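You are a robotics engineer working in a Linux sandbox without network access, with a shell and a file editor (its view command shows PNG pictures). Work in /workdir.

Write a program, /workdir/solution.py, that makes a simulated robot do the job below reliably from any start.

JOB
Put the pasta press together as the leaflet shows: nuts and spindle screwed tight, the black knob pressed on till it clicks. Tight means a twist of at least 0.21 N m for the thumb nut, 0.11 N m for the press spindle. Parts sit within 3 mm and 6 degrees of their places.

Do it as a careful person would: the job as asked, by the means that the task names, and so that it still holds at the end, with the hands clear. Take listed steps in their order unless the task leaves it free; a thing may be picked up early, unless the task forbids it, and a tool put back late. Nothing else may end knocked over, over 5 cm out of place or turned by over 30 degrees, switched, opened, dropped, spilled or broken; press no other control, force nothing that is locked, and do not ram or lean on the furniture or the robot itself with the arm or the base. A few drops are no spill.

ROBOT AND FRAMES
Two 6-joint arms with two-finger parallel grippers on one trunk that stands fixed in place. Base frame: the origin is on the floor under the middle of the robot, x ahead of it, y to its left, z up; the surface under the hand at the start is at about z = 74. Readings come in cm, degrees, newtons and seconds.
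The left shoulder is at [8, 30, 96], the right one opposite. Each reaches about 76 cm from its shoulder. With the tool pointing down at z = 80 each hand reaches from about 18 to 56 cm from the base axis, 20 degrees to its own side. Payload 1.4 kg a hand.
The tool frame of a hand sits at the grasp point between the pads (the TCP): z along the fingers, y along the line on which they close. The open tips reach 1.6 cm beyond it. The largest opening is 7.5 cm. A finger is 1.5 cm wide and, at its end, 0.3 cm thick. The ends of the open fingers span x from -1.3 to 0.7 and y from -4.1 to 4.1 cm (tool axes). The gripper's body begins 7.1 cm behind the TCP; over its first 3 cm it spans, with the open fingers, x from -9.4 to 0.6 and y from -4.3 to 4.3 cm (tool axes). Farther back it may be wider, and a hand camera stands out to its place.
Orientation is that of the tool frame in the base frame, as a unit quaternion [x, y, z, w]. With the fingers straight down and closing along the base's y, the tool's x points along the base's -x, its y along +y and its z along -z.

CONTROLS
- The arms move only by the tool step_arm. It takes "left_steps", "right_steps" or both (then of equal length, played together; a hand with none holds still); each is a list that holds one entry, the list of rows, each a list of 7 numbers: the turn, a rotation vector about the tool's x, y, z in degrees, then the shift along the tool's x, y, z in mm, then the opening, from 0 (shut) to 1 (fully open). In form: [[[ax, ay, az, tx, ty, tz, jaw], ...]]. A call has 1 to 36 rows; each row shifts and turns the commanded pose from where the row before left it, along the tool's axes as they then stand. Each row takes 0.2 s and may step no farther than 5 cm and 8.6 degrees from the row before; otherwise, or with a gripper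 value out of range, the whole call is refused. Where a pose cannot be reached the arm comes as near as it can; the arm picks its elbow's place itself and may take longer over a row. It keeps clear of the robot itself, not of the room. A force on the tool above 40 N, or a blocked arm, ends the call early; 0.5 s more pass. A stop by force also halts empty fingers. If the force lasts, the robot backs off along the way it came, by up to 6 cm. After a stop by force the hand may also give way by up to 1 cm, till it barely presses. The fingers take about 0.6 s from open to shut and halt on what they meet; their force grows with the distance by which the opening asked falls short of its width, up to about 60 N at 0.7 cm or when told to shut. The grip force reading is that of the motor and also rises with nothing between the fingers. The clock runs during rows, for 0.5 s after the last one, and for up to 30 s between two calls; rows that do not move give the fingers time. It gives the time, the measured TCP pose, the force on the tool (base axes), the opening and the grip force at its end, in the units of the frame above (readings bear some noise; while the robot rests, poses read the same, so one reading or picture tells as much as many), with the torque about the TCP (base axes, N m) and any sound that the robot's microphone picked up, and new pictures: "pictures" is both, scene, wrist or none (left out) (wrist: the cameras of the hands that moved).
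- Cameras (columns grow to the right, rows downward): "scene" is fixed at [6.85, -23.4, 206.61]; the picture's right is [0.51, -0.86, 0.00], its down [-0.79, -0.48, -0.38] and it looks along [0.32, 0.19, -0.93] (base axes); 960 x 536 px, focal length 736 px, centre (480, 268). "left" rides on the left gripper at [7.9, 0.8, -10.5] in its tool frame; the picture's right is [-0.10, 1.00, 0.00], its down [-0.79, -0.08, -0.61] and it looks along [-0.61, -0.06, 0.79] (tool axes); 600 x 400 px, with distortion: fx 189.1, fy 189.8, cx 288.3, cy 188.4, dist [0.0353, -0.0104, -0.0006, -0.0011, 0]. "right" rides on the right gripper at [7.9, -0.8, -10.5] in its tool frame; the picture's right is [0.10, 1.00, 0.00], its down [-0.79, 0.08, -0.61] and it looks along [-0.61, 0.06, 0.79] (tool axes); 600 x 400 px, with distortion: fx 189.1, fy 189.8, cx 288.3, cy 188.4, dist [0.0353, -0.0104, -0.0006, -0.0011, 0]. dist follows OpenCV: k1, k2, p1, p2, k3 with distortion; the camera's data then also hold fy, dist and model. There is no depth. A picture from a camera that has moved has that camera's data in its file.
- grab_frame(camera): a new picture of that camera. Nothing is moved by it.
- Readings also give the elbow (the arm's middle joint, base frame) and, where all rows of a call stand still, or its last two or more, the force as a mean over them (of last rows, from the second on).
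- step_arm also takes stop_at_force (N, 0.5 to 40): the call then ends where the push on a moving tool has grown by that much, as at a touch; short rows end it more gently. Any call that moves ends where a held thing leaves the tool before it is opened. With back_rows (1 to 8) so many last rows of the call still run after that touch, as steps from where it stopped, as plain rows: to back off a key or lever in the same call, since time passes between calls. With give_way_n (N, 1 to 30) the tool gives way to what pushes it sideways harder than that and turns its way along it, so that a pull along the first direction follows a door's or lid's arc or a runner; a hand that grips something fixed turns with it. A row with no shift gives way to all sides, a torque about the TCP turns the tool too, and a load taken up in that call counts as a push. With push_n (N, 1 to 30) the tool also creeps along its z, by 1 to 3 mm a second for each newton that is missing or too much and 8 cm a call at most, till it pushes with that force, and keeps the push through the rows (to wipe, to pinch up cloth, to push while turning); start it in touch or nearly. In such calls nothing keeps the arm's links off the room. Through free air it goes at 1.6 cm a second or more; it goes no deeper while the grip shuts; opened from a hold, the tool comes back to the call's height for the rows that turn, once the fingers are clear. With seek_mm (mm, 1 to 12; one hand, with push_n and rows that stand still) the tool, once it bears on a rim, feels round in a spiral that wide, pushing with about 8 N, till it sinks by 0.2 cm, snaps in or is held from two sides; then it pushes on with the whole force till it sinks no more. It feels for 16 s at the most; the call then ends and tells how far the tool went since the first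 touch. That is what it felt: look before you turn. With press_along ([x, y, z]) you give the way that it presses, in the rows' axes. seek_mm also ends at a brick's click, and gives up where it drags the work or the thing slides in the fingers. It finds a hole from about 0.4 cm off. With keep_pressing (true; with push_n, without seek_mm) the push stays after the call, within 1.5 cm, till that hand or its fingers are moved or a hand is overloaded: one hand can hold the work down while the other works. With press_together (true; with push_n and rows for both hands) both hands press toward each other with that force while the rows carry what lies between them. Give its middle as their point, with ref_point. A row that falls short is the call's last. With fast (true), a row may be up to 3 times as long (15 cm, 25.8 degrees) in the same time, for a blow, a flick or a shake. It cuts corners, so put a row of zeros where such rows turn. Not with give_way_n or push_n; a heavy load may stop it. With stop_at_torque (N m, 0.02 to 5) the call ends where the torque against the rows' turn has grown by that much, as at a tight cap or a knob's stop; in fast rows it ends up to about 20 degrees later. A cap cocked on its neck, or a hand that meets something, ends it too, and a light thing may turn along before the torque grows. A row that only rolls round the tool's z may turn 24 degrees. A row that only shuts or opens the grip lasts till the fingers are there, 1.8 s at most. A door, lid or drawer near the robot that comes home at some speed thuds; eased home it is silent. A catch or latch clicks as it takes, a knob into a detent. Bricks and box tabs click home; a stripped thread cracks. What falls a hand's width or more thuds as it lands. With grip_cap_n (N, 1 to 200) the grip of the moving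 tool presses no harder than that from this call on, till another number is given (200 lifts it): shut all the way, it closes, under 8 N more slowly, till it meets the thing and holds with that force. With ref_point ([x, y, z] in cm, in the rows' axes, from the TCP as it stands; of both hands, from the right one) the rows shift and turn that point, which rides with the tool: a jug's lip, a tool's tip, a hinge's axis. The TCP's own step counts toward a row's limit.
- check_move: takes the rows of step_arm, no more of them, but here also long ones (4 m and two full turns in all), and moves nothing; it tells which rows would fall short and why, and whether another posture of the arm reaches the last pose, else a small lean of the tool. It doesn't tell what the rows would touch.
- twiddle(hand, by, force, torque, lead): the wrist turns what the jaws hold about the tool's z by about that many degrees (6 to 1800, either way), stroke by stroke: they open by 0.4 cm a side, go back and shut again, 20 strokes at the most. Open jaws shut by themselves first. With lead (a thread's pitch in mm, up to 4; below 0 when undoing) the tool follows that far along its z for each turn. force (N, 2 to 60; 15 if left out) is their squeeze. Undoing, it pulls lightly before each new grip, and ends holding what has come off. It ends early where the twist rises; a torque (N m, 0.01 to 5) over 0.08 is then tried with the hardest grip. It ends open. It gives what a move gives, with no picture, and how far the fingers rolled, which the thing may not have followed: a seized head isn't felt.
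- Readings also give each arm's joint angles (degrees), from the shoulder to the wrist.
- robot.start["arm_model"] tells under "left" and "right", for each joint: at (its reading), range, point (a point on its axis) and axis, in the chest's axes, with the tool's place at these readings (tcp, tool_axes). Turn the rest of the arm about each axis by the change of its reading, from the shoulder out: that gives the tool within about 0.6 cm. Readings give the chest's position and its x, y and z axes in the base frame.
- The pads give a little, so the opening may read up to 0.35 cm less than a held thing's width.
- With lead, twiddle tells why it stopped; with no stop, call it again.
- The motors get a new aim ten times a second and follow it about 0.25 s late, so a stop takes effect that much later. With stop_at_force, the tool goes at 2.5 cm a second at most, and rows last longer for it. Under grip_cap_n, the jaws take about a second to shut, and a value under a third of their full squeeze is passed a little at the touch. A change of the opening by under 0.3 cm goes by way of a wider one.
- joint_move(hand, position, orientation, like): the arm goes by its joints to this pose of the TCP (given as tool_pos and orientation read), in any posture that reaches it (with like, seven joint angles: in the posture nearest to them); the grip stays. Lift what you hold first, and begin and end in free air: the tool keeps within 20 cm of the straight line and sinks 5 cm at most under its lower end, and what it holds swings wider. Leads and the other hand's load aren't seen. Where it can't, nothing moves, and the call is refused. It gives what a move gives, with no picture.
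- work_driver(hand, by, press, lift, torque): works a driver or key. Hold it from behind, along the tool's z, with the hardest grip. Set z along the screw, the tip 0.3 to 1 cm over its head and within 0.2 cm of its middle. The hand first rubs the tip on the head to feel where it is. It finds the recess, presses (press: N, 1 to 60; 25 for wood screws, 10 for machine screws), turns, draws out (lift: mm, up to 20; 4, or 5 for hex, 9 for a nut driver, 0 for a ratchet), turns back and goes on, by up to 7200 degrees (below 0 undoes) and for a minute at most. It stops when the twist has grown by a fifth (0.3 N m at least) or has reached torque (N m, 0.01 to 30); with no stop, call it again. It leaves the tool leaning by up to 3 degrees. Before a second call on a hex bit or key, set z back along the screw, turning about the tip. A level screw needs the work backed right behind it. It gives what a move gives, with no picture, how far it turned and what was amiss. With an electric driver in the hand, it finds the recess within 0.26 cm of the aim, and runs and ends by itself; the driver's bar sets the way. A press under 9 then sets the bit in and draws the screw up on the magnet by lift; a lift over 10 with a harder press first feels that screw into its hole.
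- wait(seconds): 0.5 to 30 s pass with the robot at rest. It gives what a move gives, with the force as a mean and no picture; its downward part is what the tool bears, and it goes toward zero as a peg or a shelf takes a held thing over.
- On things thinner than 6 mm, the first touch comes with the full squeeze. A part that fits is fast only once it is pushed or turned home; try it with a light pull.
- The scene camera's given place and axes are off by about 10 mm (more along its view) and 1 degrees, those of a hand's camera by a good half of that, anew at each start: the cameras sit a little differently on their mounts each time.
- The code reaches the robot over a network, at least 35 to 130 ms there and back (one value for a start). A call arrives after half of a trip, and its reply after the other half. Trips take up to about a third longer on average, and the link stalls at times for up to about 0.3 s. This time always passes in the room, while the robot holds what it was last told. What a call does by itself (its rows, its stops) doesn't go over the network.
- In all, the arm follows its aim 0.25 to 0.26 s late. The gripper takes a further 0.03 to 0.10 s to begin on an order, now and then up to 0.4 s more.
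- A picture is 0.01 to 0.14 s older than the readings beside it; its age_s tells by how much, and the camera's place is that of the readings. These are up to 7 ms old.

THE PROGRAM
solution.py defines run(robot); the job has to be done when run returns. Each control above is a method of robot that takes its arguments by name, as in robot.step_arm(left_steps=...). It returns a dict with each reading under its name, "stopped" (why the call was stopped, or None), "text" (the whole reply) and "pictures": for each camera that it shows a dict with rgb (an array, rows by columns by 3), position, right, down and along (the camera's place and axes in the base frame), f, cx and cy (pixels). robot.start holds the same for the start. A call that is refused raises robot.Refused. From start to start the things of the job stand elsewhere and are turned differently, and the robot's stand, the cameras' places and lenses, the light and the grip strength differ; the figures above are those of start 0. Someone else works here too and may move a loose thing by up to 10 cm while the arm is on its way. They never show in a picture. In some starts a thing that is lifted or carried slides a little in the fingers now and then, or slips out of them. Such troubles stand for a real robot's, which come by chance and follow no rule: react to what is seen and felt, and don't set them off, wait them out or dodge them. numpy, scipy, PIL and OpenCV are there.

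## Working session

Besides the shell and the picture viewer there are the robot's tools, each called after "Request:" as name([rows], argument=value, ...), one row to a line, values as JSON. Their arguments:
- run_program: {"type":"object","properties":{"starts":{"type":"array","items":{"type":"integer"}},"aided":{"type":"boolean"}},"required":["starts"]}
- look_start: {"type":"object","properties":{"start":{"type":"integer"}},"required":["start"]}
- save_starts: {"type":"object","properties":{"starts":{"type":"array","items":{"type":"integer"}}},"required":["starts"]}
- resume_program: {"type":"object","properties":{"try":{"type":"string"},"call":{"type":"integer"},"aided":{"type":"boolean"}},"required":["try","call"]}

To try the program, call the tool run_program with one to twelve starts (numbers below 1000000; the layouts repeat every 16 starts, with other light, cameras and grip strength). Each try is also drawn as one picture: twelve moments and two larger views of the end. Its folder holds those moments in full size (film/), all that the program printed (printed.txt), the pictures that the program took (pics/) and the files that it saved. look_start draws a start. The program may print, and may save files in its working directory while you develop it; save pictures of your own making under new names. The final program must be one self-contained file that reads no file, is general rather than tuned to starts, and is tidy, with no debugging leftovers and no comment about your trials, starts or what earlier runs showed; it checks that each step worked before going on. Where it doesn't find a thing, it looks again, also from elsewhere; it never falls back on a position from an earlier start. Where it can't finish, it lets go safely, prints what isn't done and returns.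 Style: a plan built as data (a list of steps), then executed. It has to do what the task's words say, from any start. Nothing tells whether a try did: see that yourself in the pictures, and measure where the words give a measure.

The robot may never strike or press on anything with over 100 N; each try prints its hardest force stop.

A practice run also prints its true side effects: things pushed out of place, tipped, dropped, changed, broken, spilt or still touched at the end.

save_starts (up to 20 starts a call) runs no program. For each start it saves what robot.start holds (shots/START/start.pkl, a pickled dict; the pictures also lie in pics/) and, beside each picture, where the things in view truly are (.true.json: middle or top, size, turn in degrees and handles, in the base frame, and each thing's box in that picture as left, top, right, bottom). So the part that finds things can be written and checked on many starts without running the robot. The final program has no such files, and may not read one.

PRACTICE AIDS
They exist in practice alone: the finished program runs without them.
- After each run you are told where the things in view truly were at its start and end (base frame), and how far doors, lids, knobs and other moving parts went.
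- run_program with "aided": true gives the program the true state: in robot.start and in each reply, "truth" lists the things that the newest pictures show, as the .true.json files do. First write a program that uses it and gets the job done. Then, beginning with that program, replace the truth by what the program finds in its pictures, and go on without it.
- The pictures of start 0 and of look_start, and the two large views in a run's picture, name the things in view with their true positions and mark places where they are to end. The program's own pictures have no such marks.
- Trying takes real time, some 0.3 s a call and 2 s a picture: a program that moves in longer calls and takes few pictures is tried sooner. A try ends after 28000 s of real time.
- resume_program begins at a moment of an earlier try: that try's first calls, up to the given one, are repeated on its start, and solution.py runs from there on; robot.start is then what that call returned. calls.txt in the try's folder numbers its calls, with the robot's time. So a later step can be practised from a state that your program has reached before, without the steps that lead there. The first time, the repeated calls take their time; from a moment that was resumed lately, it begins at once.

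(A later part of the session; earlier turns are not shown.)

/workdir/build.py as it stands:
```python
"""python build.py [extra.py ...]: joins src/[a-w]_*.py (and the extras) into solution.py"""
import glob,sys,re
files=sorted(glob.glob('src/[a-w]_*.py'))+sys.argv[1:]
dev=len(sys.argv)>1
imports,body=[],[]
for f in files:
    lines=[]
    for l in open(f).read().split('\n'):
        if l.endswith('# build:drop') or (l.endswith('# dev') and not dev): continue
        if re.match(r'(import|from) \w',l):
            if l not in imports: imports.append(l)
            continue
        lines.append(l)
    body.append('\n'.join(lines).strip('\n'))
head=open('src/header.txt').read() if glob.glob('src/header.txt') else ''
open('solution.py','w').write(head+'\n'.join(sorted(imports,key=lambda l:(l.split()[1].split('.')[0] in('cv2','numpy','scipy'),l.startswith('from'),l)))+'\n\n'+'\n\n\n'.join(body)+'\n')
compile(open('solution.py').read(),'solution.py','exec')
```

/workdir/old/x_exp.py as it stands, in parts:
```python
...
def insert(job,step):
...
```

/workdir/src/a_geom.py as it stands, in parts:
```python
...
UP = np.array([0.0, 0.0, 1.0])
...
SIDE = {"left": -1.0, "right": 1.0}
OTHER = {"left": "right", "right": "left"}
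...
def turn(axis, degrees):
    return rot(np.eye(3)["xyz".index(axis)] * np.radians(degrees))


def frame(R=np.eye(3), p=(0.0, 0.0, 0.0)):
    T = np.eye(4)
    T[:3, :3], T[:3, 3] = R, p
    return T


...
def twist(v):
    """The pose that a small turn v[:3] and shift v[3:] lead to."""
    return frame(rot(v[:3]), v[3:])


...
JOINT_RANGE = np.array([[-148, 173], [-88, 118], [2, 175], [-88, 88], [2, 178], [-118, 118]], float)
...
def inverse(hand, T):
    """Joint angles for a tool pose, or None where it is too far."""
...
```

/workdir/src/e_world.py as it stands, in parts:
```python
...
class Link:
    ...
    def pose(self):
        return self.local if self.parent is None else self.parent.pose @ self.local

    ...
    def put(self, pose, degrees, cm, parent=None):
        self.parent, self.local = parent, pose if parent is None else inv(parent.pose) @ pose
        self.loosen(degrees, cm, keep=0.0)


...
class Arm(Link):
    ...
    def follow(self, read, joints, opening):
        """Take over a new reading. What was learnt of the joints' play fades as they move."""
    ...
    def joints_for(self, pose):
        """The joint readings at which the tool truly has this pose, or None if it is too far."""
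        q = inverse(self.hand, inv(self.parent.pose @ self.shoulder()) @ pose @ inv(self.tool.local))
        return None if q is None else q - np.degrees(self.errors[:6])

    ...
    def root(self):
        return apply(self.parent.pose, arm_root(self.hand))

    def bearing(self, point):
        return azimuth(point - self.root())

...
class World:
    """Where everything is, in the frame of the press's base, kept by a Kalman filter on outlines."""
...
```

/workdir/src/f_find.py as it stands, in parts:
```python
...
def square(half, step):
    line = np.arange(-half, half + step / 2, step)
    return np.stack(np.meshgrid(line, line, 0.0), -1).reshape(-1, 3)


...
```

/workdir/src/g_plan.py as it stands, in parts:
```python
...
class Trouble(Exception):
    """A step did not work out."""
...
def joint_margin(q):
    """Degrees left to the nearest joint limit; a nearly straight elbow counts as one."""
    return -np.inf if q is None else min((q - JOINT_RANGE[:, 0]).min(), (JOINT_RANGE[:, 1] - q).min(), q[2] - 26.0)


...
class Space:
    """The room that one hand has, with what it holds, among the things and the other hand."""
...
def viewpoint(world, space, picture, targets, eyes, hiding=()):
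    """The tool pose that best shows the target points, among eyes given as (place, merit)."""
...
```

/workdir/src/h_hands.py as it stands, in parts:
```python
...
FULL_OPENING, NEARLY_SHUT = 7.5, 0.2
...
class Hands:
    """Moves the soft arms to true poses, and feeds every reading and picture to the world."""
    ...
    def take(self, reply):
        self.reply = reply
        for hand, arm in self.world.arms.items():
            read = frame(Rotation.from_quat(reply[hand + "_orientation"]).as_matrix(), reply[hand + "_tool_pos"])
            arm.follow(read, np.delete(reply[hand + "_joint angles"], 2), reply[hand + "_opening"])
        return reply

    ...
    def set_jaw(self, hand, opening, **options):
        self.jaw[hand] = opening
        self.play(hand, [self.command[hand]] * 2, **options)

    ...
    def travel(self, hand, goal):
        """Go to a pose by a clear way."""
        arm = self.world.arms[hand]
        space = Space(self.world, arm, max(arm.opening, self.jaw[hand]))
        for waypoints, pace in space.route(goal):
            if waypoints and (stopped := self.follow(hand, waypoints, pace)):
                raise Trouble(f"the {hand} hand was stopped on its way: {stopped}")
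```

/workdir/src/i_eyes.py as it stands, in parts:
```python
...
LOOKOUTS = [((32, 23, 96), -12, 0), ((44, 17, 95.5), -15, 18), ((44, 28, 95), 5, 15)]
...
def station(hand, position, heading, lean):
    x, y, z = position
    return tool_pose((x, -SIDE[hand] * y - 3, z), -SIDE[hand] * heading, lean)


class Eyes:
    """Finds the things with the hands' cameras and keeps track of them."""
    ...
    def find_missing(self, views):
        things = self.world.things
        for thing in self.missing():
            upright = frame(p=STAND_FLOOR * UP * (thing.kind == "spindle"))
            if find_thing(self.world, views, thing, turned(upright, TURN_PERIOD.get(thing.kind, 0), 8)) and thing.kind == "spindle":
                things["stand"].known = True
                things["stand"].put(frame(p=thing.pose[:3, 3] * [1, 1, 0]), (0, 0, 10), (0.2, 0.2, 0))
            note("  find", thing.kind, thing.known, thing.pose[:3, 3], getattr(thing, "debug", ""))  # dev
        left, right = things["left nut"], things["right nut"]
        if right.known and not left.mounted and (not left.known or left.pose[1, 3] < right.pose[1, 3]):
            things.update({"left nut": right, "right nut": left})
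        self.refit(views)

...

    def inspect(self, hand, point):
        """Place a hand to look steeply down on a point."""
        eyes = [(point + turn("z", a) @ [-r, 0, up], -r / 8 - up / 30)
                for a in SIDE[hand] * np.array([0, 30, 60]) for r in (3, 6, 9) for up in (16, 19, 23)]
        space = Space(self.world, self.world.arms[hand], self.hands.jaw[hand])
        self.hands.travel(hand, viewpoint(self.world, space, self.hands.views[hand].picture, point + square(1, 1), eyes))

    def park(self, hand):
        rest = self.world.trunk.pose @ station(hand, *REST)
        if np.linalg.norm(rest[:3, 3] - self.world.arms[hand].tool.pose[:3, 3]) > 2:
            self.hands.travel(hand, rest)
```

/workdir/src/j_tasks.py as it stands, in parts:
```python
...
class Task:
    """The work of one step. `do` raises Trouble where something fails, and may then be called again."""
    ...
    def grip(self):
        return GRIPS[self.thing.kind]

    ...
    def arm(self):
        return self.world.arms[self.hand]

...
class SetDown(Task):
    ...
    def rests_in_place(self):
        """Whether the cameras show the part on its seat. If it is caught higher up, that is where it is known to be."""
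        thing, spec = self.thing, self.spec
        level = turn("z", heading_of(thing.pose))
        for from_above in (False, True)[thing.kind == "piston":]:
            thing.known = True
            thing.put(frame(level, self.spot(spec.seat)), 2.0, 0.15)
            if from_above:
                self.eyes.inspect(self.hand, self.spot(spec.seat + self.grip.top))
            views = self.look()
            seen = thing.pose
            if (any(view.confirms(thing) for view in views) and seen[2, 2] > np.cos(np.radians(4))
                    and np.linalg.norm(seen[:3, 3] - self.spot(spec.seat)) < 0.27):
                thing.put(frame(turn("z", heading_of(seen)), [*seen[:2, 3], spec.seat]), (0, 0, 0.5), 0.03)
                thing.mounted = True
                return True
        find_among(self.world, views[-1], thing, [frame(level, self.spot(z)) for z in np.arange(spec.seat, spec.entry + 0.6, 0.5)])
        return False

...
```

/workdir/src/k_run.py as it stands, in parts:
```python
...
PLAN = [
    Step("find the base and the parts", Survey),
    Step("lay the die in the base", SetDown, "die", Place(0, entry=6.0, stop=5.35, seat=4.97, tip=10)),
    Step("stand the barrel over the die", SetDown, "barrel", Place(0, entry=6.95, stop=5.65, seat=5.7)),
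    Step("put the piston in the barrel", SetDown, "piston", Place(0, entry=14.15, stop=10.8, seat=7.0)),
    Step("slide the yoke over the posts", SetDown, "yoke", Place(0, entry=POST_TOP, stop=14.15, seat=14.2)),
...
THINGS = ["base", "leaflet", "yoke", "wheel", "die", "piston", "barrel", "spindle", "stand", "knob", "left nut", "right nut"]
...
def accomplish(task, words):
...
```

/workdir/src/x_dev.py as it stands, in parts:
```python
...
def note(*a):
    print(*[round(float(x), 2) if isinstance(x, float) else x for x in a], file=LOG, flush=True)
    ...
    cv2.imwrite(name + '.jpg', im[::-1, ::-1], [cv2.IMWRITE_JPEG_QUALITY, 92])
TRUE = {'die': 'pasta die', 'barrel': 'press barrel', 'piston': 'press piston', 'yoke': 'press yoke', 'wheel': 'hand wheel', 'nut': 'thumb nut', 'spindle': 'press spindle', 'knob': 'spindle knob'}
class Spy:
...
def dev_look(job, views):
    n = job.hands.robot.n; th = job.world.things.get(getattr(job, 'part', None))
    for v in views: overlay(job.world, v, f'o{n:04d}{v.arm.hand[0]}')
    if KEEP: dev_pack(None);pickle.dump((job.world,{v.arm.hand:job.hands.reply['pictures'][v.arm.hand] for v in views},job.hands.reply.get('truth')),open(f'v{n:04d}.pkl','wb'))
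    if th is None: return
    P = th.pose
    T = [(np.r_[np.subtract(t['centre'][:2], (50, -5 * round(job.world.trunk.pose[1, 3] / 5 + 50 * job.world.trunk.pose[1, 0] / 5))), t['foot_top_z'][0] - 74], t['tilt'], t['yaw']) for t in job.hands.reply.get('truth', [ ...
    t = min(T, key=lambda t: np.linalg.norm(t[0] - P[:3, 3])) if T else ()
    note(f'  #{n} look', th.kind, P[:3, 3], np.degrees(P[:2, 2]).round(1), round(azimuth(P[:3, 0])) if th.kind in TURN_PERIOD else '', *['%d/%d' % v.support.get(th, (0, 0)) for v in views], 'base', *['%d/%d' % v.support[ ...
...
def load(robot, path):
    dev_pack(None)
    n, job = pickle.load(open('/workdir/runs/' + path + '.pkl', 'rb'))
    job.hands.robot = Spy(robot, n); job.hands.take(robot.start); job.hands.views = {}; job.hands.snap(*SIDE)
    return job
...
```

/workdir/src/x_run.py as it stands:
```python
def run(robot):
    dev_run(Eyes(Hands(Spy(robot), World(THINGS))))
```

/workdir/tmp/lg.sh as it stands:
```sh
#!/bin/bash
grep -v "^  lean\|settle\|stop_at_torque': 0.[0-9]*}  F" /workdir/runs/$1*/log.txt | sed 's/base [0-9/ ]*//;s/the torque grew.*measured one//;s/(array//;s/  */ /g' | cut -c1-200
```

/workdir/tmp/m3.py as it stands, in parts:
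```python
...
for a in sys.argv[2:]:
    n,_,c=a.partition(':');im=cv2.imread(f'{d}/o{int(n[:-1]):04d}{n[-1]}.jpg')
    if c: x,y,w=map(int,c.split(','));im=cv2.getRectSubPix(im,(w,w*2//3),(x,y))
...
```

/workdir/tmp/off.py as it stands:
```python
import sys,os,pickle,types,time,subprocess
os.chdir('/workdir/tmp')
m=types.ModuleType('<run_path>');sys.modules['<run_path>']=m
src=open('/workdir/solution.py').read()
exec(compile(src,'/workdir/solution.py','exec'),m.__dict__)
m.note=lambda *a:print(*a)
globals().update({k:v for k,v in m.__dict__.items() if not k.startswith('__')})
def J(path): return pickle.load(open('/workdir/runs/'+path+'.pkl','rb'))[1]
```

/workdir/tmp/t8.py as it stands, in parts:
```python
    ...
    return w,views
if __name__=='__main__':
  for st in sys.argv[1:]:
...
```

```bash
cd /workdir && cat > tmp/fake.py <<'EOF'
"""offline planning test: fake robot, perfect knowledge"""
import sys,json,os
os.environ['OMP_NUM_THREADS']='1'
exec(open('/workdir/tmp/off.py').read())
VERB=len(sys.argv)>2
m.note=(lambda *a:print(*a)) if VERB else (lambda *a:None)
class Fake:
    class Refused(Exception): pass
    def __init__(s,S):
        s.start=pickle.load(open(f'/workdir/shots/{S}/start.pkl','rb')); s.r={k:v for k,v in s.start.items()}; s.n=0; s.t=0
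        s.T={h:frame(Rotation.from_quat(s.r[h+'_orientation']).as_matrix(),s.r[h+'_tool_pos']) for h in SIDE}; s.worst=99
    def step_arm(s,**kw):
        s.n+=1; r=dict(s.r); r['stopped']=None; r['text']='heard: snap'
        for h in SIDE:
            for row in kw.get(h+'_steps',[[]])[0]:
                s.T[h]=s.T[h]@twist(np.r_[np.radians(row[:3]),np.array(row[3:6])/10]); s.t+=0.2
                held=s.w.held(h)
                r[h+'_opening']=max(row[6]*7.5,s.hands.gripped[h] if held else 0)
                q=inverse(h,s.T[h]); mg=min((q - JOINT_RANGE[:, 0]).min(), (JOINT_RANGE[:, 1] - q).min())
                s.worst=min(s.worst,mg)
            r[h+'_tool_pos']=s.T[h][:3,3]; r[h+'_orientation']=Rotation.from_matrix(s.T[h][:3,:3]).as_quat(); r[h+'_joint angles']=np.insert(inverse(h,s.T[h]),2,0)
        s.r=r; return r
class V:
    def __init__(s,arm): s.arm=arm
    def confirms(s,t): return True
    def refutes(s,t): return False
def look(self,*hands):
    self.hands.robot.n+=1; self.hands.robot.pics=getattr(self.hands.robot,'pics',0)+len(hands)
    return [V(self.world.arms[h]) for h in hands]
Eyes.look=look
def shut(self):
    self.hands.set_jaw(self.hand,0.0); self.arm.opening=self.grip.width
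Task.shut=shut
Task.twist_felt=lambda self: 0.07+(0.5 if self.height<self.spec.seat else 0)
m.dev_key=lambda *a:None
def layout(S,jitter=None):
    return json.load(open(f'/workdir/shots/{S}/pics/000_scene.true.json'))['things']
def make(S,things=None):
    f=Fake(S); w=World(THINGS); f.w=w; h=Hands(f,w); f.hands=h; e=Eyes(h)
    B=np.array([50,0 if S==13 else -5,74.])
    w.trunk.local=frame(p=-B); w.things['base'].known=True
    for a in w.arms.values(): a.tied=True
    T=things or layout(S); nuts=sorted([t for t in T if t['name']=='thumb nut'],key=lambda t:-t['centre'][1])
    for name,th in w.things.items():
        if th.kind in TRUE:
            t=nuts[name!='left nut'] if th.kind=='nut' else [t for t in T if t['name']==TRUE[th.kind]][0]
            th.put(frame(turn('z',t['yaw']+90),np.r_[t['centre'][:2],t['foot_top_z'][0]]-B),0,0); th.known=True
    st=w.things['stand']; st.known=True; st.put(frame(p=w.things['spindle'].pose[:3,3]*[1,1,0]),0,0)
    t=[t for t in T if t['name']=='leaflet'][0]; L=w.things['leaflet']; L.known=True
    L.put(frame(turn('z',t['yaw']+90),np.r_[t['centre'][:2],74]-B)@frame(p=(-9.5,0,0)),0,0)
    for hand in SIDE: h.follow(hand,[inverse(hand,station(hand,*LOOKOUTS[-1]))])
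    return f,e
if __name__=='__main__':
  for S in map(int,sys.argv[1].split(',')):
    f,e=make(S); t0=time.time(); out=[]
    for i,step in list(enumerate(PLAN))[1:]:
        task=step.task(e,step); t1=time.time(); m.note('==',step.words)
        ok=accomplish(task,step.words); out.append(f'{i}:{(task.hand or "-")[0]}{time.time()-t1:.0f}')
        if not ok: print('FAILED',step.words); break
    print(S,'calls',f.n,'pics',f.pics,'robot s',round(f.t),'cpu',round(time.time()-t0),'margin',round(f.worst,1),*out,flush=True)
EOF
export OMP_NUM_THREADS=1; timeout 550 python tmp/fake.py 0 v 2>&1 | grep -v "settle\|stroke" | cut -c1-200 | tail -70
```

```text
== lay the die in the base
  grip 3.7634229191930397 left 50 -48.300755766006375 0
  pick error [ 0.01  0.12 -0.07  1.07 -0.26  0.3 ]
  enter [0.08 0.09 5.35] [0.0, -0.3, -0.3]
  enter [0.08 0.09 5.35] [0.0, -0.3, -0.3]
  enter [0.08 0.09 5.35] [0.0, -0.3, -0.3]
== stand the barrel over the die
  grip 3.137936481601817 left 55 0.2646437508440656 0
  pick error [-0.06  0.5   0.27  0.93  0.74 -0.02]
  enter [0.03 0.11 6.29] [0.0, -0.3, -0.3]
  enter [0.03 0.11 6.29] [0.0, -0.3, -0.3]
  enter [0.03 0.11 6.29] [0.0, -0.3, -0.3]
== put the piston in the barrel
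  grip 3.800034931206686 left 40 -11.283758067657793 0
  pick error [-0.05  0.3   0.12  1.31  0.66 -0.1 ]
  enter [-0.06  0.21 12.59] [0.0, -0.3, -0.3]
  enter [-0.06  0.21 12.59] [0.0, -0.3, -0.3]
  enter [-0.06  0.21 12.59] [0.0, -0.3, -0.3]
Trouble in the step 'put the piston in the barrel': the left hand has no place to look from.
TROUBLE the left hand has no place to look from
Trouble in the step 'put the piston in the barrel': the left hand has no place to look from.
TROUBLE the left hand has no place to look from
Trouble in the step 'put the piston in the barrel': the left hand has no place to look from.
TROUBLE the left hand has no place to look from
Trouble in the step 'put the piston in the barrel': the left hand has no place to look from.
TROUBLE the left hand has no place to look from
Trouble in the step 'put the piston in the barrel': the left hand has no place to look from.
TROUBLE the left hand has no place to look from
Trouble in the step 'put the piston in the barrel': the left hand has no place to look from.
TROUBLE the left hand has no place to look from
FAILED put the piston in the barrel
0 calls 95 pics 45 robot s 119 cpu 11 margin 28.0 1:l3 2:l3 3:l4
```

```bash
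cd /workdir && cat > tmp/t11.py <<'EOF'
import sys; sys.argv=['x']; 
src0=open('/workdir/tmp/fake.py').read().split("if __name__")[0]; exec(src0)
for S in (0,13):
    f,e=make(S); w=e.world
    for n,z in (('die',4.97),('barrel',5.7),('piston',7.0)): w.things[n].put(frame(p=(0,0,z)),0,0)
    for hand in SIDE: e.park(hand)
    for hand in SIDE:
        arm=w.arms[hand]; point=np.array([0,0,11.2]); sp=Space(w,arm,0.2)
        for ang in (20,27,34,40):
            row=[]
            for d in (11,13,15,18):
                ok=[]
                for a in (-40,-20,0,20,40):
                    eye=point+turn('z',arm.bearing(point)+a)@turn('y',-ang)@(d*UP)
                    try: P=viewpoint(w,sp,e.hands.views[hand].picture,point+square(1,1),[(eye,0)]); ok.append((a,round(joint_margin(arm.joints_for(P)))))
                    except Trouble: pass
                row.append((d,ok))
            print(S,hand,ang,row)
EOF
export OMP_NUM_THREADS=1; timeout 550 python tmp/t11.py
```

```text
0 left 20 [(11, []), (13, []), (15, []), (18, [])]
0 left 27 [(11, []), (13, []), (15, []), (18, [])]
0 left 34 [(11, [(0, 11)]), (13, [(-20, 10), (0, 12)]), (15, [(-20, 11), (0, 13)]), (18, [(-20, 10), (0, 12)])]
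0 left 40 [(11, [(0, 16)]), (13, [(-40, 9), (-20, 16), (0, 17)]), (15, [(-40, 10), (-20, 16), (0, 18)]), (18, [(-40, 9), (-20, 14), (0, 15), (20, 11)])]
0 right 20 [(11, [(-20, 19), (0, 19)]), (13, [(-20, 17), (0, 17), (20, 17), (40, 14)]), (15, [(0, 15), (20, 14), (40, 10)]), (18, [(-20, 11), (0, 12), (20, 11)])]
0 right 27 [(11, [(-20, 22), (0, 23), (20, 23)]), (13, [(-40, 12), (-20, 21), (0, 22), (20, 21), (40, 18)]), (15, [(-40, 11), (-20, 19), (0, 20), (20, 19), (40, 15)]), (18, [(-20, 16), (0, 14), (20, 16), (40, 13)])]
0 right 34 [(11, [(-40, 13), (-20, 22), (0, 26), (20, 21), (40, 11)]), (13, [(-40, 14), (-20, 9), (0, 27), (20, 25), (40, 21)]), (15, [(-20, 9), (0, 12), (20, 17), (40, 21)]), (18, [(-40, 18), (-20, 29), (0, 32), (20, 9), (40, 18)])]
0 right 40 [(11, [(-20, 16), (0, 23), (20, 28)]), (13, [(-20, 15), (0, 28), (20, 32), (40, 30)]), (15, [(-20, 19), (0, 26), (20, 26), (40, 24)]), (18, [(-40, 27), (-20, 39), (0, 24), (20, 15), (40, 20)])]Traceback (most recent call last):
  File "/workdir/tmp/t11.py", line 4, in <module>
    f,e=make(S); w=e.world
        ~~~~^^^
  File "<string>", line 49, in make
IndexError: list index out of range
```

```bash
cd /workdir && python - <<'EOF'
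import sys; sys.path.insert(0,'tmp'); from sub import sub
s=open('src/i_eyes.py').read()
a=s.index('    def inspect('); b=s.index('    def park(')
s=s[:a]+'''    def inspect(self, point):
        """Place the nearer hand to look steeply down on a point, and the other one out of its way."""
        arm = min(self.world.arms.values(), key=lambda arm: np.linalg.norm(arm.root() - point))
        eyes = [(point + turn("z", arm.bearing(point) + aside) @ turn("y", -slant) @ (distance * UP), -slant / 20)
                for aside in (0, -20, 20) for slant in (22, 28, 35) for distance in (13, 16)]
        self.park(OTHER[arm.hand])
        self.hands.jaw[arm.hand] = NEARLY_SHUT
        picture = self.hands.views[arm.hand].picture
        self.hands.travel(arm.hand, viewpoint(self.world, Space(self.world, arm, 0), picture, point + square(1, 1), eyes))

'''+s[b:]
open('src/i_eyes.py','w').write(s)
sub('j_tasks.py','self.eyes.inspect(self.hand, self.spot','self.eyes.inspect(self.spot')
sub('tmp/fake.py',"    return json.load(open(f'/workdir/shots/{S}/pics/000_scene.true.json'))['things']","""    T={}
    for c in ('scene','left','right'):
        for t in json.load(open(f'/workdir/shots/{S}/pics/000_{c}.true.json'))['things']: T[(t['name'],tuple(t['centre']))]=t
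    return list(T.values())""")
EOF
python build.py src/x_dev.py src/x_run.py; python - <<'EOF'
import json
for S in range(16):
    T={}
    for c in ('scene','left','right'):
        for t in json.load(open(f'/workdir/shots/{S}/pics/000_{c}.true.json'))['things']: T[(t['name'],tuple(t['centre']))]=t
    print(S,len(T),[(k[0].split()[-1],round(k[1][0]),round(k[1][1])) for k in T])
EOF
export OMP_NUM_THREADS=1; timeout 550 python tmp/fake.py 0 v 2>&1 | grep -v "settle\|stroke\|enter\|pick error" | cut -c1-200 | tail -70
```

```text
0 10 [('die', 46, 8), ('barrel', 49, 30), ('piston', 48, 22), ('yoke', 36, -16), ('wheel', 62, -25), ('nut', 60, 0), ('nut', 51, -19), ('spindle', 48, -38), ('knob', 52, 15), ('leaflet', 75, 5)]
1 8 [('die', 35, 0), ('barrel', 40, 28), ('piston', 49, 21), ('yoke', 36, -14), ('wheel', 43, -28), ('nut', 41, 8), ('nut', 52, -20), ('knob', 48, 7)]
2 8 [('die', 33, 1), ('barrel', 40, 27), ('piston', 47, 21), ('yoke', 40, -18), ('wheel', 64, -19), ('nut', 61, 6), ('nut', 50, -23), ('knob', 43, 10)]
3 10 [('die', 44, 12), ('barrel', 63, 23), ('piston', 36, 13), ('yoke', 42, -24), ('wheel', 54, -28), ('nut', 58, 11), ('nut', 50, -19), ('spindle', 48, -38), ('knob', 45, 20), ('leaflet', 76, -15)]
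4 9 [('die', 39, 7), ('barrel', 47, 30), ('piston', 46, 18), ('yoke', 44, -22), ('wheel', 64, -21), ('nut', 49, 8), ('nut', 53, -24), ('knob', 54, 7), ('leaflet', 75, 9)]
5 10 [('die', 46, 8), ('barrel', 58, 26), ('piston', 48, 19), ('yoke', 37, -16), ('wheel', 58, -30), ('nut', 54, 11), ('nut', 47, -21), ('spindle', 48, -38), ('knob', 60, 18), ('leaflet', 77, -10)]
6 9 [('die', 48, 11), ('barrel', 66, 14), ('piston', 37, 15), ('yoke', 39, -15), ('wheel', 58, -29), ('nut', 61, 6), ('nut', 53, -18), ('knob', 47, 18), ('leaflet', 81, -14)]
7 10 [('die', 35, -1), ('barrel', 55, 26), ('piston', 41, 13), ('yoke', 40, -19), ('wheel', 64, -26), ('nut', 51, 11), ('nut', 51, -23), ('spindle', 48, -38), ('knob', 57, 15), ('leaflet', 76, 6)]
8 9 [('die', 36, 6), ('barrel', 44, 30), ('piston', 41, 17), ('yoke', 37, -26), ('wheel', 58, -27), ('nut', 60, 6), ('nut', 49, -24), ('knob', 58, 15), ('leaflet', 77, -14)]
9 10 [('die', 48, 10), ('barrel', 59, 22), ('piston', 47, 20), ('yoke', 44, -24), ('wheel', 56, -28), ('nut', 59, 5), ('nut', 51, -18), ('spindle', 48, -38), ('knob', 55, 16), ('leaflet', 73, -9)]
10 9 [('die', 41, 9), ('barrel', 56, 24), ('piston', 50, 10), ('yoke', 44, -26), ('wheel', 57, -27), ('nut', 56, 10), ('nut', 63, -13), ('spindle', 48, -38), ('knob', 58, 18)]
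11 8 [('die', 39, 0), ('barrel', 65, 13), ('piston', 46, 19), ('yoke', 35, -25), ('wheel', 58, -32), ('nut', 58, 8), ('nut', 52, -24), ('knob', 58, 18)]
12 9 [('die', 48, 9), ('barrel', 65, 16), ('piston', 43, 18), ('yoke', 44, -23), ('wheel', 58, -28), ('nut', 56, 9), ('nut', 55, -19), ('spindle', 48, -38), ('knob', 58, 15)]
13 9 [('die', 47, 15), ('barrel', 49, 33), ('piston', 39, 12), ('yoke', 34, -15), ('wheel', 45, -19), ('nut', 59, 11), ('nut', 54, -15), ('spindle', 48, -33), ('knob', 66, 20)]
14 8 [('die', 35, -1), ('barrel', 59, 28), ('piston', 42, 19), ('yoke', 40, -28), ('wheel', 64, -17), ('nut', 45, 12), ('nut', 52, -24), ('knob', 53, 12)]
15 9 [('die', 39, 12), ('barrel', 46, 30), ('piston', 47, 11), ('yoke', 42, -17), ('wheel', 54, -28), ('nut', 55, 11), ('nut', 54, -20), ('knob', 52, 17), ('leaflet', 79, -15)]
== lay the die in the base
  grip 3.7634229191930397 left 50 -48.300755766006375 0
== stand the barrel over the die
  grip 3.137936481601817 left 55 0.2646437508440656 0
== put the piston in the barrel
  grip 3.800034931206686 left 40 -11.283758067657793 0
== slide the yoke over the posts
  grip 4.258519147917781 right 50 74.0 90
== set the left nut on its post
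  grip 3.4749379724971283 left 35 -54.687181639193696 -34.10871399677155
== run the left nut down
  sweep 25.89128600322845 -94.10871399677154
== set the right nut on its post
  grip 2.1790275738494045 right 25 8.916877433301272 24.22774531795417
== tighten the right nut
  sweep 84.22774531795417 -35.772254682045826
== tighten the left nut
  sweep 25.89128600322845 -94.10871399677154
Trouble in the step 'tighten the left nut': the left hand does not reach.
TROUBLE the left hand does not reach
  sweep 25.89128600322845 -94.10871399677154
== try the right nut again
  sweep 84.22774531795417 -35.772254682045826
== set the spindle in the yoke
  grip 1.999702327592155 right 30 -10.660348294535334 29.60445074600491
== tighten the spindle
  sweep 89.60445074600491 -30.39554925399509
== put the wheel on the spindle
  grip 2.6312598750926015 right 35 4.679259160404821 64.60445074600491
  key 0 [-0.44 -0.3  19.85]
== press the knob on
  grip 3.302587141848127 left 40 -17.79458873381548 -28.500653720345433
== take the hands away
0 calls 757 pics 215 robot s 1057 cpu 36 margin -0.8 1:l2 2:l3 3:l3 4:r2 5:l3 6:l2 7:r4 8:r3 9:l3 10:r2 11:r3 12:r3 13:r2 14:l2 15:-0
```

```bash
cd /workdir && python - <<'EOF'
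import sys; sys.path.insert(0,'tmp'); from sub import sub
sub('tmp/fake.py',"    return list(T.values())","""    T=list(T.values()); names=[t['name'] for t in T]
    if 'press spindle' not in names: T.append(dict(name='press spindle',centre=[48.5,-38,80],yaw=-90,foot_top_z=[74.8,0]))
    if 'leaflet' not in names: T.append(dict(name='leaflet',centre=[77,-5,80],yaw=-90,foot_top_z=[74,0]))
    return T""")
sub('tmp/fake.py',"                s.worst=min(s.worst,mg)","""                s.worst=min(s.worst,mg)
                if mg<0.5 and VERB: print('  LIMIT',h,q.round(1),[f.name for f in traceback.extract_stack()[-7:-2]])""")
sub('tmp/fake.py',"import sys,json,os","import sys,json,os,traceback")
sub('tmp/fake.py',"m.dev_key=","""if VERB:
    def tinit(s,*a): Exception.__init__(s,*a); print('  RAISE',a,[(f.name,f.lineno) for f in traceback.extract_stack()[-6:-1]])
    Trouble.__init__=tinit
m.dev_key=""")
EOF
export OMP_NUM_THREADS=1; timeout 550 python tmp/fake.py 0 v 2>&1 | grep  "==\|LIMIT\|RAISE" | cut -c1-200 | tail -70
```

```text
== lay the die in the base
== stand the barrel over the die
== put the piston in the barrel
== slide the yoke over the posts
== set the left nut on its post
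== run the left nut down
== set the right nut on its post
== tighten the right nut
== tighten the left nut
  RAISE ('the left hand does not reach',) [('stroke', 1649), ('swing', 1624), ('glide', 1266), ('glide', 1084), ('reach', 1075)]
== try the right nut again
== set the spindle in the yoke
== tighten the spindle
  LIMIT right [ 18.7  50.8  29.   88.2  52.8 -66. ] ['do', 'approach', 'travel', 'follow', 'play']
  LIMIT right [ 19.4  50.7  30.   87.8  53.3 -65.4] ['do', 'approach', 'travel', 'follow', 'play']
== put the wheel on the spindle
  LIMIT right [ 17.6  52.   31.   88.8  52.7 -67.4] ['do', 'pick', 'travel', 'follow', 'play']
== press the knob on
== take the hands away
```

```bash
cd /workdir && export OMP_NUM_THREADS=1; (timeout 560 python tmp/fake.py 1,2,3,4,5,6,7 > tmp/o1 2>&1 &  timeout 560 python tmp/fake.py 8,9,10,11,12,13,14,15 > tmp/o2 2>&1; wait); cat tmp/o1 tmp/o2 | cut -c1-220
```

```text
1 calls 749 pics 213 robot s 1055 cpu 35 margin -0.3 1:l2 2:l2 3:l3 4:r2 5:l2 6:l3 7:r3 8:r3 9:l2 10:r2 11:r2 12:r3 13:r3 14:l2 15:-0
Trouble in the step 'tighten the left nut': the left hand does not reach.
2 calls 755 pics 215 robot s 1041 cpu 37 margin -0.8 1:l2 2:l3 3:l3 4:r2 5:l2 6:l3 7:r2 8:r3 9:l3 10:r2 11:r2 12:r3 13:r2 14:l2 15:-0
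3 calls 745 pics 211 robot s 1075 cpu 32 margin -0.9 1:l2 2:l4 3:l3 4:r2 5:l2 6:l2 7:r2 8:r3 9:l1 10:r2 11:r2 12:r3 13:r2 14:l2 15:-0
4 calls 749 pics 213 robot s 1065 cpu 33 margin -0.3 1:l2 2:l3 3:l3 4:r3 5:l2 6:l2 7:r2 8:r3 9:l1 10:r2 11:r2 12:r3 13:r2 14:l2 15:-0
5 calls 746 pics 211 robot s 1063 cpu 31 margin -0.9 1:l2 2:l3 3:l3 4:r1 5:l2 6:l2 7:r2 8:r3 9:l1 10:r2 11:r2 12:r3 13:r2 14:l2 15:-0
Trouble in the step 'tighten the left nut': the left hand does not reach.
6 calls 754 pics 215 robot s 1047 cpu 34 margin -0.9 1:l2 2:l3 3:l3 4:r2 5:l2 6:l2 7:r2 8:r3 9:l3 10:r2 11:r2 12:r3 13:r2 14:l2 15:-0
7 calls 745 pics 211 robot s 1068 cpu 32 margin -0.9 1:l2 2:l3 3:l3 4:r2 5:l2 6:l2 7:r2 8:r3 9:l2 10:r2 11:r2 12:r3 13:r2 14:l2 15:-0
Trouble in the step 'tighten the left nut': the left hand does not reach.
8 calls 757 pics 217 robot s 1042 cpu 39 margin -0.7 1:l2 2:l3 3:l3 4:r2 5:l3 6:l2 7:r3 8:r4 9:l3 10:r2 11:r2 12:r4 13:r3 14:l3 15:-0
9 calls 749 pics 211 robot s 1069 cpu 40 margin -0.9 1:l3 2:l5 3:l4 4:r2 5:l3 6:l3 7:r2 8:r3 9:l2 10:r2 11:r2 12:r4 13:r2 14:l2 15:-0
10 calls 745 pics 211 robot s 1067 cpu 31 margin -0.9 1:l2 2:l3 3:l3 4:r2 5:l2 6:l2 7:r2 8:r3 9:l1 10:r2 11:r2 12:r3 13:r2 14:l2 15:-0
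11 calls 749 pics 213 robot s 1068 cpu 32 margin -0.8 1:l2 2:l3 3:l3 4:r2 5:l3 6:l2 7:r2 8:r3 9:l2 10:r2 11:r2 12:r3 13:r2 14:l2 15:-0
12 calls 749 pics 213 robot s 1079 cpu 32 margin -0.2 1:l2 2:l3 3:l3 4:r2 5:l2 6:l2 7:r3 8:r3 9:l1 10:r2 11:r2 12:r3 13:r2 14:l2 15:-0
13 calls 766 pics 215 robot s 1083 cpu 34 margin 3.1 1:l2 2:l3 3:l3 4:r2 5:l3 6:l3 7:r2 8:r3 9:l1 10:r2 11:r2 12:r3 13:r3 14:l2 15:-0
14 calls 747 pics 213 robot s 1059 cpu 31 margin -0.8 1:l2 2:l3 3:l3 4:r2 5:l2 6:l2 7:r2 8:r3 9:l1 10:r2 11:r2 12:r3 13:r2 14:l2 15:-0
15 calls 750 pics 213 robot s 1059 cpu 30 margin -0.9 1:l2 2:l2 3:l3 4:r2 5:l2 6:l2 7:r3 8:r3 9:l1 10:r2 11:r2 12:r3 13:r2 14:l2 15:-0
```

Request:
run_program(starts=[0,13,10,1], aided=true)

```text
start 0: the program ran to its end; ended at 557 s after 234 calls; force stops 0; side effects: none; picture: runs/027_start0/film.png
truly, at the start (base frame, cm): pasta die middle [46.3, 8.3, 75.0], turned -73.0 degrees; press barrel middle [49.3, 30.2, 78.2], turned -82.0 degrees; press piston middle [48.1, 21.6, 76.1], turned -118.0 degrees; press yoke middle [35.6, -16.2, 75.1], turned -106.0 degrees; hand wheel middle [62.2, -25.4, 75.1], turned -97.0 degrees; thumb nut middle [59.5, -0.5, 74.8], turned -76.0 degrees; thumb nut middle [51.2, -18.8, 74.8], turned -97.0 degrees; press spindle middle [48.5, -38.0, 80.3], turned -90.0 degrees; spindle knob middle [51.8, 15.3, 75.0], turned -99.0 degrees; leaflet middle [74.7, 5.3, 87.3], turned -95.0 degrees
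truly, at the end (base frame, cm): press barrel middle [50.0, -5.0, 83.9], turned -82.0 degrees; press piston middle [50.0, -5.0, 83.1], turned -106.0 degrees; press yoke middle [35.6, -16.2, 75.1], turned -106.0 degrees; hand wheel middle [62.2, -25.4, 75.1], turned -97.0 degrees; thumb nut middle [59.5, -0.5, 74.8], turned -76.0 degrees; thumb nut middle [51.2, -18.8, 74.8], turned -97.0 degrees; press spindle middle [48.5, -38.0, 80.3], turned -90.0 degrees; spindle knob middle [57.2, 13.3, 75.0], turned -94.0 degrees
Trouble in the step 'put the piston in the barrel': the piston does not rest in its place.
Trouble in the step 'put the piston in the barrel': the piston is nowhere in sight.
Trouble in the step 'put the piston in the barrel': the piston is nowhere in sight.
Trouble in the step 'put the piston in the barrel': the piston is nowhere in sight.
Trouble in the step 'put the piston in the barrel': the piston is nowhere in sight.
Trouble in the step 'put the piston in the barrel': the piston is nowhere in sight.
FAILED put the piston in the barrel

start 13: the program ran to its end; ended at 600 s after 220 calls; force stops 0; side effects: none; picture: runs/027_start13/film.png
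truly, at the start (base frame, cm): pasta die middle [47.1, 15.0, 75.0], turned -90.0 degrees; press barrel middle [48.6, 33.0, 78.2], turned -77.0 degrees; press piston middle [38.8, 11.6, 76.1], turned -80.0 degrees; press yoke middle [33.5, -15.4, 75.1], turned -106.0 degrees; hand wheel middle [44.7, -18.9, 75.1], turned -101.0 degrees; thumb nut middle [58.8, 11.0, 74.8], turned -66.0 degrees; thumb nut middle [53.7, -14.7, 74.8], turned -92.0 degrees; press spindle middle [48.5, -33.0, 80.3], turned -90.0 degrees; spindle knob middle [65.7, 20.5, 75.0], turned -100.0 degrees
truly, at the end (base frame, cm): press barrel middle [50.0, 0.1, 83.9], turned -82.0 degrees; press piston middle [50.0, 0.1, 83.1], turned 26.0 degrees; press yoke middle [33.5, -15.4, 75.1], turned -106.0 degrees; hand wheel middle [44.7, -18.9, 75.1], turned -101.0 degrees; thumb nut middle [58.8, 11.0, 74.8], turned -66.0 degrees; thumb nut middle [53.7, -14.7, 74.8], turned -92.0 degrees; press spindle middle [48.5, -33.0, 80.3], turned -90.0 degrees; spindle knob middle [65.7, 20.5, 75.0], turned -100.0 degrees
Trouble in the step 'put the piston in the barrel': the piston slipped out of the fingers.
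Trouble in the step 'put the piston in the barrel': the piston is not seen where it was.
Trouble in the step 'put the piston in the barrel': the piston is not seen where it was.
Trouble in the step 'put the piston in the barrel': the piston does not rest in its place.
Trouble in the step 'put the piston in the barrel': the piston is nowhere in sight.
Trouble in the step 'put the piston in the barrel': the piston is nowhere in sight.
FAILED put the piston in the barrel

start 10: the program ran to its end; ended at 643 s after 267 calls; force stops 0; side effects: none; picture: runs/027_start10/film.png
truly, at the start (base frame, cm): pasta die middle [40.7, 9.2, 75.0], turned -124.0 degrees; press barrel middle [56.2, 23.9, 78.2], turned -76.0 degrees; press piston middle [49.6, 10.5, 76.1], turned -93.0 degrees; press yoke middle [44.3, -25.9, 75.1], turned -122.0 degrees; hand wheel middle [57.0, -26.9, 75.1], turned -92.0 degrees; thumb nut middle [56.0, 9.5, 74.8], turned -75.0 degrees; thumb nut middle [62.9, -12.7, 74.8], turned -76.0 degrees; press spindle middle [48.5, -38.0, 80.3], turned -90.0 degrees; spindle knob middle [57.5, 17.8, 75.0], turned -86.0 degrees
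truly, at the end (base frame, cm): press barrel middle [50.0, -5.1, 83.9], turned -69.0 degrees; press piston middle [50.1, -5.1, 83.1], turned -69.0 degrees; press yoke middle [44.3, -25.9, 75.1], turned -122.0 degrees; hand wheel middle [57.0, -26.9, 75.1], turned -92.0 degrees; thumb nut middle [56.0, 9.5, 74.8], turned -75.0 degrees; thumb nut middle [62.9, -12.7, 74.8], turned -76.0 degrees; press spindle middle [48.5, -38.0, 80.3], turned -90.0 degrees; spindle knob middle [57.5, 17.8, 75.0], turned -86.0 degrees
Trouble in the step 'put the piston in the barrel': the piston does not rest in its place.
Trouble in the step 'put the piston in the barrel': the piston is nowhere in sight.
Trouble in the step 'put the piston in the barrel': the piston is nowhere in sight.
Trouble in the step 'put the piston in the barrel': the piston is nowhere in sight.
Trouble in the step 'put the piston in the barrel': the piston is nowhere in sight.
Trouble in the step 'put the piston in the barrel': the piston is nowhere in sight.
FAILED put the piston in the barrel

start 1: the program ran to its end; ended at 670 s after 274 calls; force stops 0; side effects: none; picture: runs/027_start1/film.png
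truly, at the start (base frame, cm): pasta die middle [34.7, -0.3, 75.0], turned -82.0 degrees; press barrel middle [39.7, 27.7, 78.2], turned -124.0 degrees; press piston middle [48.6, 21.4, 76.1], turned -98.0 degrees; press yoke middle [35.7, -13.5, 75.1], turned -71.0 degrees; hand wheel middle [43.4, -27.5, 75.1], turned -89.0 degrees; thumb nut middle [41.1, 8.5, 74.8], turned -125.0 degrees; thumb nut middle [51.6, -19.6, 74.8], turned -77.0 degrees; spindle knob middle [47.6, 7.3, 75.0], turned -81.0 degrees
truly, at the end (base frame, cm): press barrel middle [50.1, -5.1, 83.9], turned -69.0 degrees; press piston middle [50.0, -5.1, 83.4], turned -86.0 degrees; press yoke middle [35.7, -13.5, 75.1], turned -71.0 degrees; hand wheel middle [43.4, -27.5, 75.1], turned -89.0 degrees; thumb nut middle [41.1, 8.5, 74.8], turned -125.0 degrees; thumb nut middle [51.6, -19.6, 74.8], turned -77.0 degrees; press spindle middle [48.5, -38.0, 80.3], turned -90.0 degrees; spindle knob middle [47.6, 7.3, 75.0], turned -81.0 degrees
Trouble in the step 'stand the barrel over the die': the barrel does not rest in its place.
Trouble in the step 'put the piston in the barrel': the piston does not rest in its place.
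Trouble in the step 'put the piston in the barrel': the piston is nowhere in sight.
Trouble in the step 'put the piston in the barrel': the piston is nowhere in sight.
Trouble in the step 'put the piston in the barrel': the piston is nowhere in sight.
Trouble in the step 'put the piston in the barrel': the piston is nowhere in sight.
Trouble in the step 'put the piston in the barrel': the piston is nowhere in sight.
FAILED put the piston in the barrel
```

```bash
cd /workdir; ls -la --time-style=full-iso runs/027_start*/log.txt runs/027_start*/s1.pkl; tmp/lg.sh 027_start0 | head -70; ls runs/027_start0 | head -80 | tr '\n' ' '
```

```text
-rw-r--r-- 1 agent agent   11009 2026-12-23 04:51:22.505646902 +0000 runs/027_start0/log.txt
-rw-r--r-- 1 agent agent 1589508 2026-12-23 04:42:57.431883848 +0000 runs/027_start0/s1.pkl
-rw-r--r-- 1 agent agent   15714 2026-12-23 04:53:59.327725017 +0000 runs/027_start1/log.txt
-rw-r--r-- 1 agent agent 1589506 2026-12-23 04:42:59.285630259 +0000 runs/027_start1/s1.pkl
-rw-r--r-- 1 agent agent   15109 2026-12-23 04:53:23.458149519 +0000 runs/027_start10/log.txt
-rw-r--r-- 1 agent agent 1589502 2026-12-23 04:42:56.539538303 +0000 runs/027_start10/s1.pkl
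-rw-r--r-- 1 agent agent   11542 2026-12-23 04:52:47.570777240 +0000 runs/027_start13/log.txt
-rw-r--r-- 1 agent agent 1589426 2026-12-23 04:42:59.073574224 +0000 runs/027_start13/s1.pkl
== 0 find the and the parts
 find yoke True [-14.35 -11.21 0. ] (0.48, [0.24, 0.23], (np.int64(175), np.int64(190)))
 find wheel True [ 12.19 -20.45 -0. ] (0.56, [0.17, 0.13], (np.int64(102), np.int64(119)))
 find die True [-3.74 13.38 0. ] (0.7, [0.25, 0.24], (np.int64(39), np.int64(49)))
 find piston True [-1.86 26.7 0. ] (0.72, [0.09, 0.07], (np.int64(41), np.int64(45)))
 find barrel True [-0.73 35.41 0. ] (0.51, [0.2, 0.18], (np.int64(135), np.int64(157)))
 find spindle True [ -1.65 -33.02 0.8 ] (0.29, [0.16, 0.15], (np.int64(13), np.int64(22)))
 find knob True [ 1.85 20.36 0. ] (0.47, [0.0, 0.0], (np.int64(24), np.int64(24)))
 find nut True [ 1.21 -13.79 0. ] (0.75, [0.66, 0.06], (np.int64(36), np.int64(37)))
 find nut True [9.61 4.52 0. ] (0.68, [0.06], (np.int64(25), np.int64(27)))
SAVED s1 call 9 t 13.3
== 1 lay the die in the base
 grip 3.75 left 50 -48.48 0
 #13 look die [-3.75 13.36 -0. ] [ 0. -0.] 86/92 true [-3.7 13.3 0. ] 0 -73.0
 #15 look die [-3.79 13.36 0. ] [ 0. -0.] 73/91 true [-3.7 13.3 0. ] 0 -73.0
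 #17 look die [-3.8 13.37 0. ] [ 0. -0.] 56/80 true [-3.7 13.3 0. ] 0 -73.0
 #19 look die [-3.81 13.4 0. ] [ 0. -0.] 50/78 true [-3.7 13.3 0. ] 0 -73.0
 pick error [-0.08 0.17 -0.26 0.06 -0.03 -0.16]
 #23 look die [-3.93 13.5 2.76] [ 1.6 -2.4] 71/78 true [-3.8 13.3 2.8] 0 -73.0
 #27 look die [-0.04 0.03 7.78] [-11. -0.5] 26/33 62/81 true [-0.2 0. 7.1] 13 -27.0
 #30 look die [0.13 0.2 6.43] [-10.4 -0.6] 24/38 45/67 true [-0.1 0.2 5.9] 12 -25.0
 #32 look die [0.05 0.04 6.52] [-9.6 -0.4] 22/36 56/83 true [-0.2 0. 6. ] 12 -26.0
 enter [0.07 0. 5.4 ] [-0.7, -0.9, -1.3]
 enter [0.07 0. 5.4 ] [-0.7, -0.9, -1.3]
 SLID? (np.int64(33), np.int64(41))
 #34 look die [ 0.29 -0.06 5.38] [-7.3 2.2] 11/23 33/41 true [-0.1 0. 4.9] 12 -26.0
 enter [ 0.29 -0.06 5.38] [-0.6, 0.4, -1.1]
 #36 look die [-0.06 0.02 5.56] [-11.1 -0.3] 12/21 36/44 true [-0.3 0. 4.9] 15 -25.0
 #40 look die [-0. -0. 4.97] [-0. -0.] 6/22 7/18 true [-0.1 0. 5. ] 0 -24.0
 #44 look die [-0.02 0.02 4.91] [0.7 0.8] 45/64 4/8 true [-0.1 0. 5. ] 0 -24.0
SAVED s2 call 44 t 122.1
== 2 stand the barrel over the die
 grip 3.14 left 55 -0.3 0
 #48 look barrel [-0.62 35.35 -0. ] [ 0. -0.] 168/208 true [-0.7 35.2 0. ] 0 -82.0
 #50 look barrel [-0.66 35.38 0. ] [0. 0.] 147/167 true [-0.7 35.2 0. ] 0 -82.0
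 #52 look barrel [-0.7 35.39 0. ] [0. 0.] 177/189 true [-0.7 35.2 0. ] 0 -82.0
 #54 look barrel [-0.71 35.4 0. ] [0. 0.] 177/192 true [-0.7 35.2 0. ] 0 -82.0
 pick error [-0.08 0.07 -0.13 0.85 -0.16 -0.41]
 #58 look barrel [-0.93 35.48 2.83] [-0.4 -0.4] 166/192 true [-0.8 35.2 2.6] 0 -82.0
 #62 look barrel [0.48 0.31 8.93] [ 0.3 -0.2] 80/93 135/188 true [0.5 0.3 8.9] 0 -82.0
 #66 look barrel [ 0.06 -0.01 7.49] [-0.2 -0.1] 83/96 152/191 true [0. 0. 7.5] 0 -82.0
 enter [0.07 0.14 6.34] [0.2, 0.2, -3.6]
 enter [0.07 0.14 6.34] [0.2, 0.2, -3.6]
 #68 look barrel [-0.03 0. 6.27] [ 0. -0.] 63/84 153/189 true [-0.1 0. 6.3] 0 -82.0
 enter [-0.03 0. 6.27] [0.2, 0.4, -2.8]
 #70 look barrel [ 0.04 -0.04 5.67] [0. 0.] 64/85 153/188 true [0. 0. 5.7] 0 -82.0
 #74 look barrel [ 0.05 -0.03 5.62] [ 0.1 -0.2] 67/94 99/128 true [0. 0. 5.7] 0 -82.0
SAVED s3 call 74 t 191.6
== 3 put the piston in the barrel
 grip 3.73 left 40 -11.97 0
 #79 look piston [-1.8 26.68 0. ] [0. 0.] 97/106 true [-1.9 26.6 0. ] 0 -118.0
 #81 look piston [-1.81 26.7 0. ] [0. 0.] 109/116 true [-1.9 26.6 0. ] 0 -118.0
 #83 look piston [-1.8 26.76 -0. ] [0. 0.] 77/97 true [-1.9 26.6 0. ] 0 -118.0
 #85 look piston [-1.81 26.78 -0. ] [0. 0.] 77/99 true [-1.9 26.6 0. ] 0 -118.0
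 pick error [-0.01 -0.27 -0.07 -0.32 -0.87 0.42]
 #89 look piston [-2.01 26.64 2.96] [ 2.3 -0.3] 81/84 true [-2. 26.5 2.8] 0 -118.0
 #93 look piston [ 0.37 0.15 16.12] [-2.7 0. ] 30/57 19/23 true [ 0.2 0.2 16. ] 3 -106.0
 #96 look piston [-0.04 0.03 14.65] [ 0. -0.9] 34/51 38/46 true [-0.1 0. 14.6] 1 -106.0
 enter [ 0.06 0.15 13.47] [0.4, -0.2, -0.3]
 enter [ 0.06 0.15 13.47] [0.4, -0.2, -0.3]
 SLID? (np.int64(6), np.int64(14))
 #98 look piston [ 0.01 -0.03 13.41] [-0.5 0.2] 23/28 6/14 true [ 0. 0. 13.4] 0 -106.0
 enter [ 0.01 -0.03 13.41] [2.3, -1.6, 0.8]
 SLID? (np.int64(5), np.int64(5))
 #100 look piston [ 0.02 0.01 10.66] [ 0. -0.] 0/2 5/5 true [ 0. 0. 10.7] 0 -106.0
 #107 look piston [ 0. -0. 7.] [0. 0.] 0/36 0/0 true [0. 0. 7.] 0 -106.0
TROUBLE the piston does not rest in its place
 #109 look piston [ 0. -0. 7.] [0. 0.] 0/30 0/0 true [0. 0. 7.] 0 -106.0
 #113 look piston [-0. -0. 11.] [0. 0.] 0/0 0/0 true [0. 0. 7.] 0 -106.0
 #116 look piston [-0. -0. 11.] [0. 0.] 0/0 0/0 true [0. 0. 7.] 0 -106.0
calls.pkl calls.txt failed.pkl film film.png log.txt o0013l.jpg o0015l.jpg o0017l.jpg o0019l.jpg o0023l.jpg o0027l.jpg o0027r.jpg o0030l.jpg o0030r.jpg o0032l.jpg o0032r.jpg o0034l.jpg o0034r.jpg o0036l.jpg o0036r.jpg o0040l.jpg o0040r.jpg o0044l.jpg o0044r.jpg o0048l.jpg o0050l.jpg o0052l.jpg o0054l.jpg o0058l.jpg o0062l.jpg o0062r.jpg o0066l.jpg o0066r.jpg o0068l.jpg o0068r.jpg o0070l.jpg o0070r.jpg o0074l.jpg o0074r.jpg o0079l.jpg o0081l.jpg o0083l.jpg o0085l.jpg o0089l.jpg o0093l.jpg o0093r.jpg o0096l.jpg o0096r.jpg o0098l.jpg o0098r.jpg o0100l.jpg o0100r.jpg o0107l.jpg o0107r.jpg o0109l.jpg o0109r.jpg o0113l.jpg o0113r.jpg o0116l.jpg o0116r.jpg o0119l.jpg o0119r.jpg o0122l.jpg o0122r.jpg o0125l.jpg o0125r.jpg o0128l.jpg o0128r.jpg o0131l.jpg o0131r.jpg o0134l.jpg o0134r.jpg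 o0138l.jpg o0138r.jpg o0141l.jpg o0141r.jpg o0144l.jpg o0144r.jpg o0147l.jpg 
```

```bash
cd /workdir && cat tmp/m3.py; cat > tmp/mo.py <<'EOF'
"""mo.py run:name ... -> tmp/a.png montage of overlay pictures (2 per row); name may have @x,y,w crop"""
import sys,cv2,glob,numpy as np
ims=[]
for a in sys.argv[1:]:
    run,n=a.split(':'); crop=None
    if '@' in n: n,c=n.split('@'); crop=list(map(int,c.split(',')))
    f=f'/workdir/runs/{run}/'+(n if '.' in n else f'o{int(n[:-1]):04d}{n[-1]}.jpg'); im=cv2.imread(glob.glob(f)[0])
    if crop: x,y,w=crop; im=im[max(y-w//3,0):y+w//3,max(x-w//2,0):x+w//2]
    im=cv2.resize(im,(780,520),interpolation=cv2.INTER_AREA if im.shape[1]>780 else cv2.INTER_CUBIC); cv2.putText(im,a,(5,18),0,.55,(0,255,255),1); ims.append(im)
if len(ims)%2: ims.append(ims[0]*0)
cv2.imwrite('/workdir/tmp/a.png',np.vstack([np.hstack(ims[i:i+2]) for i in range(0,len(ims),2)]))
EOF
python tmp/mo.py 027_start0:107r 027_start0:107l 027_start0:32r 027_start0:32l
```

```text
import sys,cv2,numpy as np,glob
# m3.py RUN name[:x,y,w] ... ; montage of overlays (coordinates in the 2x upright picture)
d=sorted(glob.glob('runs/'+sys.argv[1]+'*'))[0];ims=[]
W=900 if len(sys.argv)<=6 else 640
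for a in sys.argv[2:]:
    n,_,c=a.partition(':');im=cv2.imread(f'{d}/o{int(n[:-1]):04d}{n[-1]}.jpg')
    if c: x,y,w=map(int,c.split(','));im=cv2.getRectSubPix(im,(w,w*2//3),(x,y))
    im=cv2.resize(im,(W,W*2//3),interpolation=cv2.INTER_AREA if im.shape[1]>W else cv2.INTER_CUBIC);cv2.putText(im,n,(5,20),0,0.6,(255,255,0),2);ims.append(im)
cols=min(len(ims),2 if W==900 else 3)
while len(ims)%cols: ims.append(ims[0]*0)
cv2.imwrite('tmp/a.png',np.vstack([np.hstack(ims[i:i+cols]) for i in range(0,len(ims),cols)]))
```

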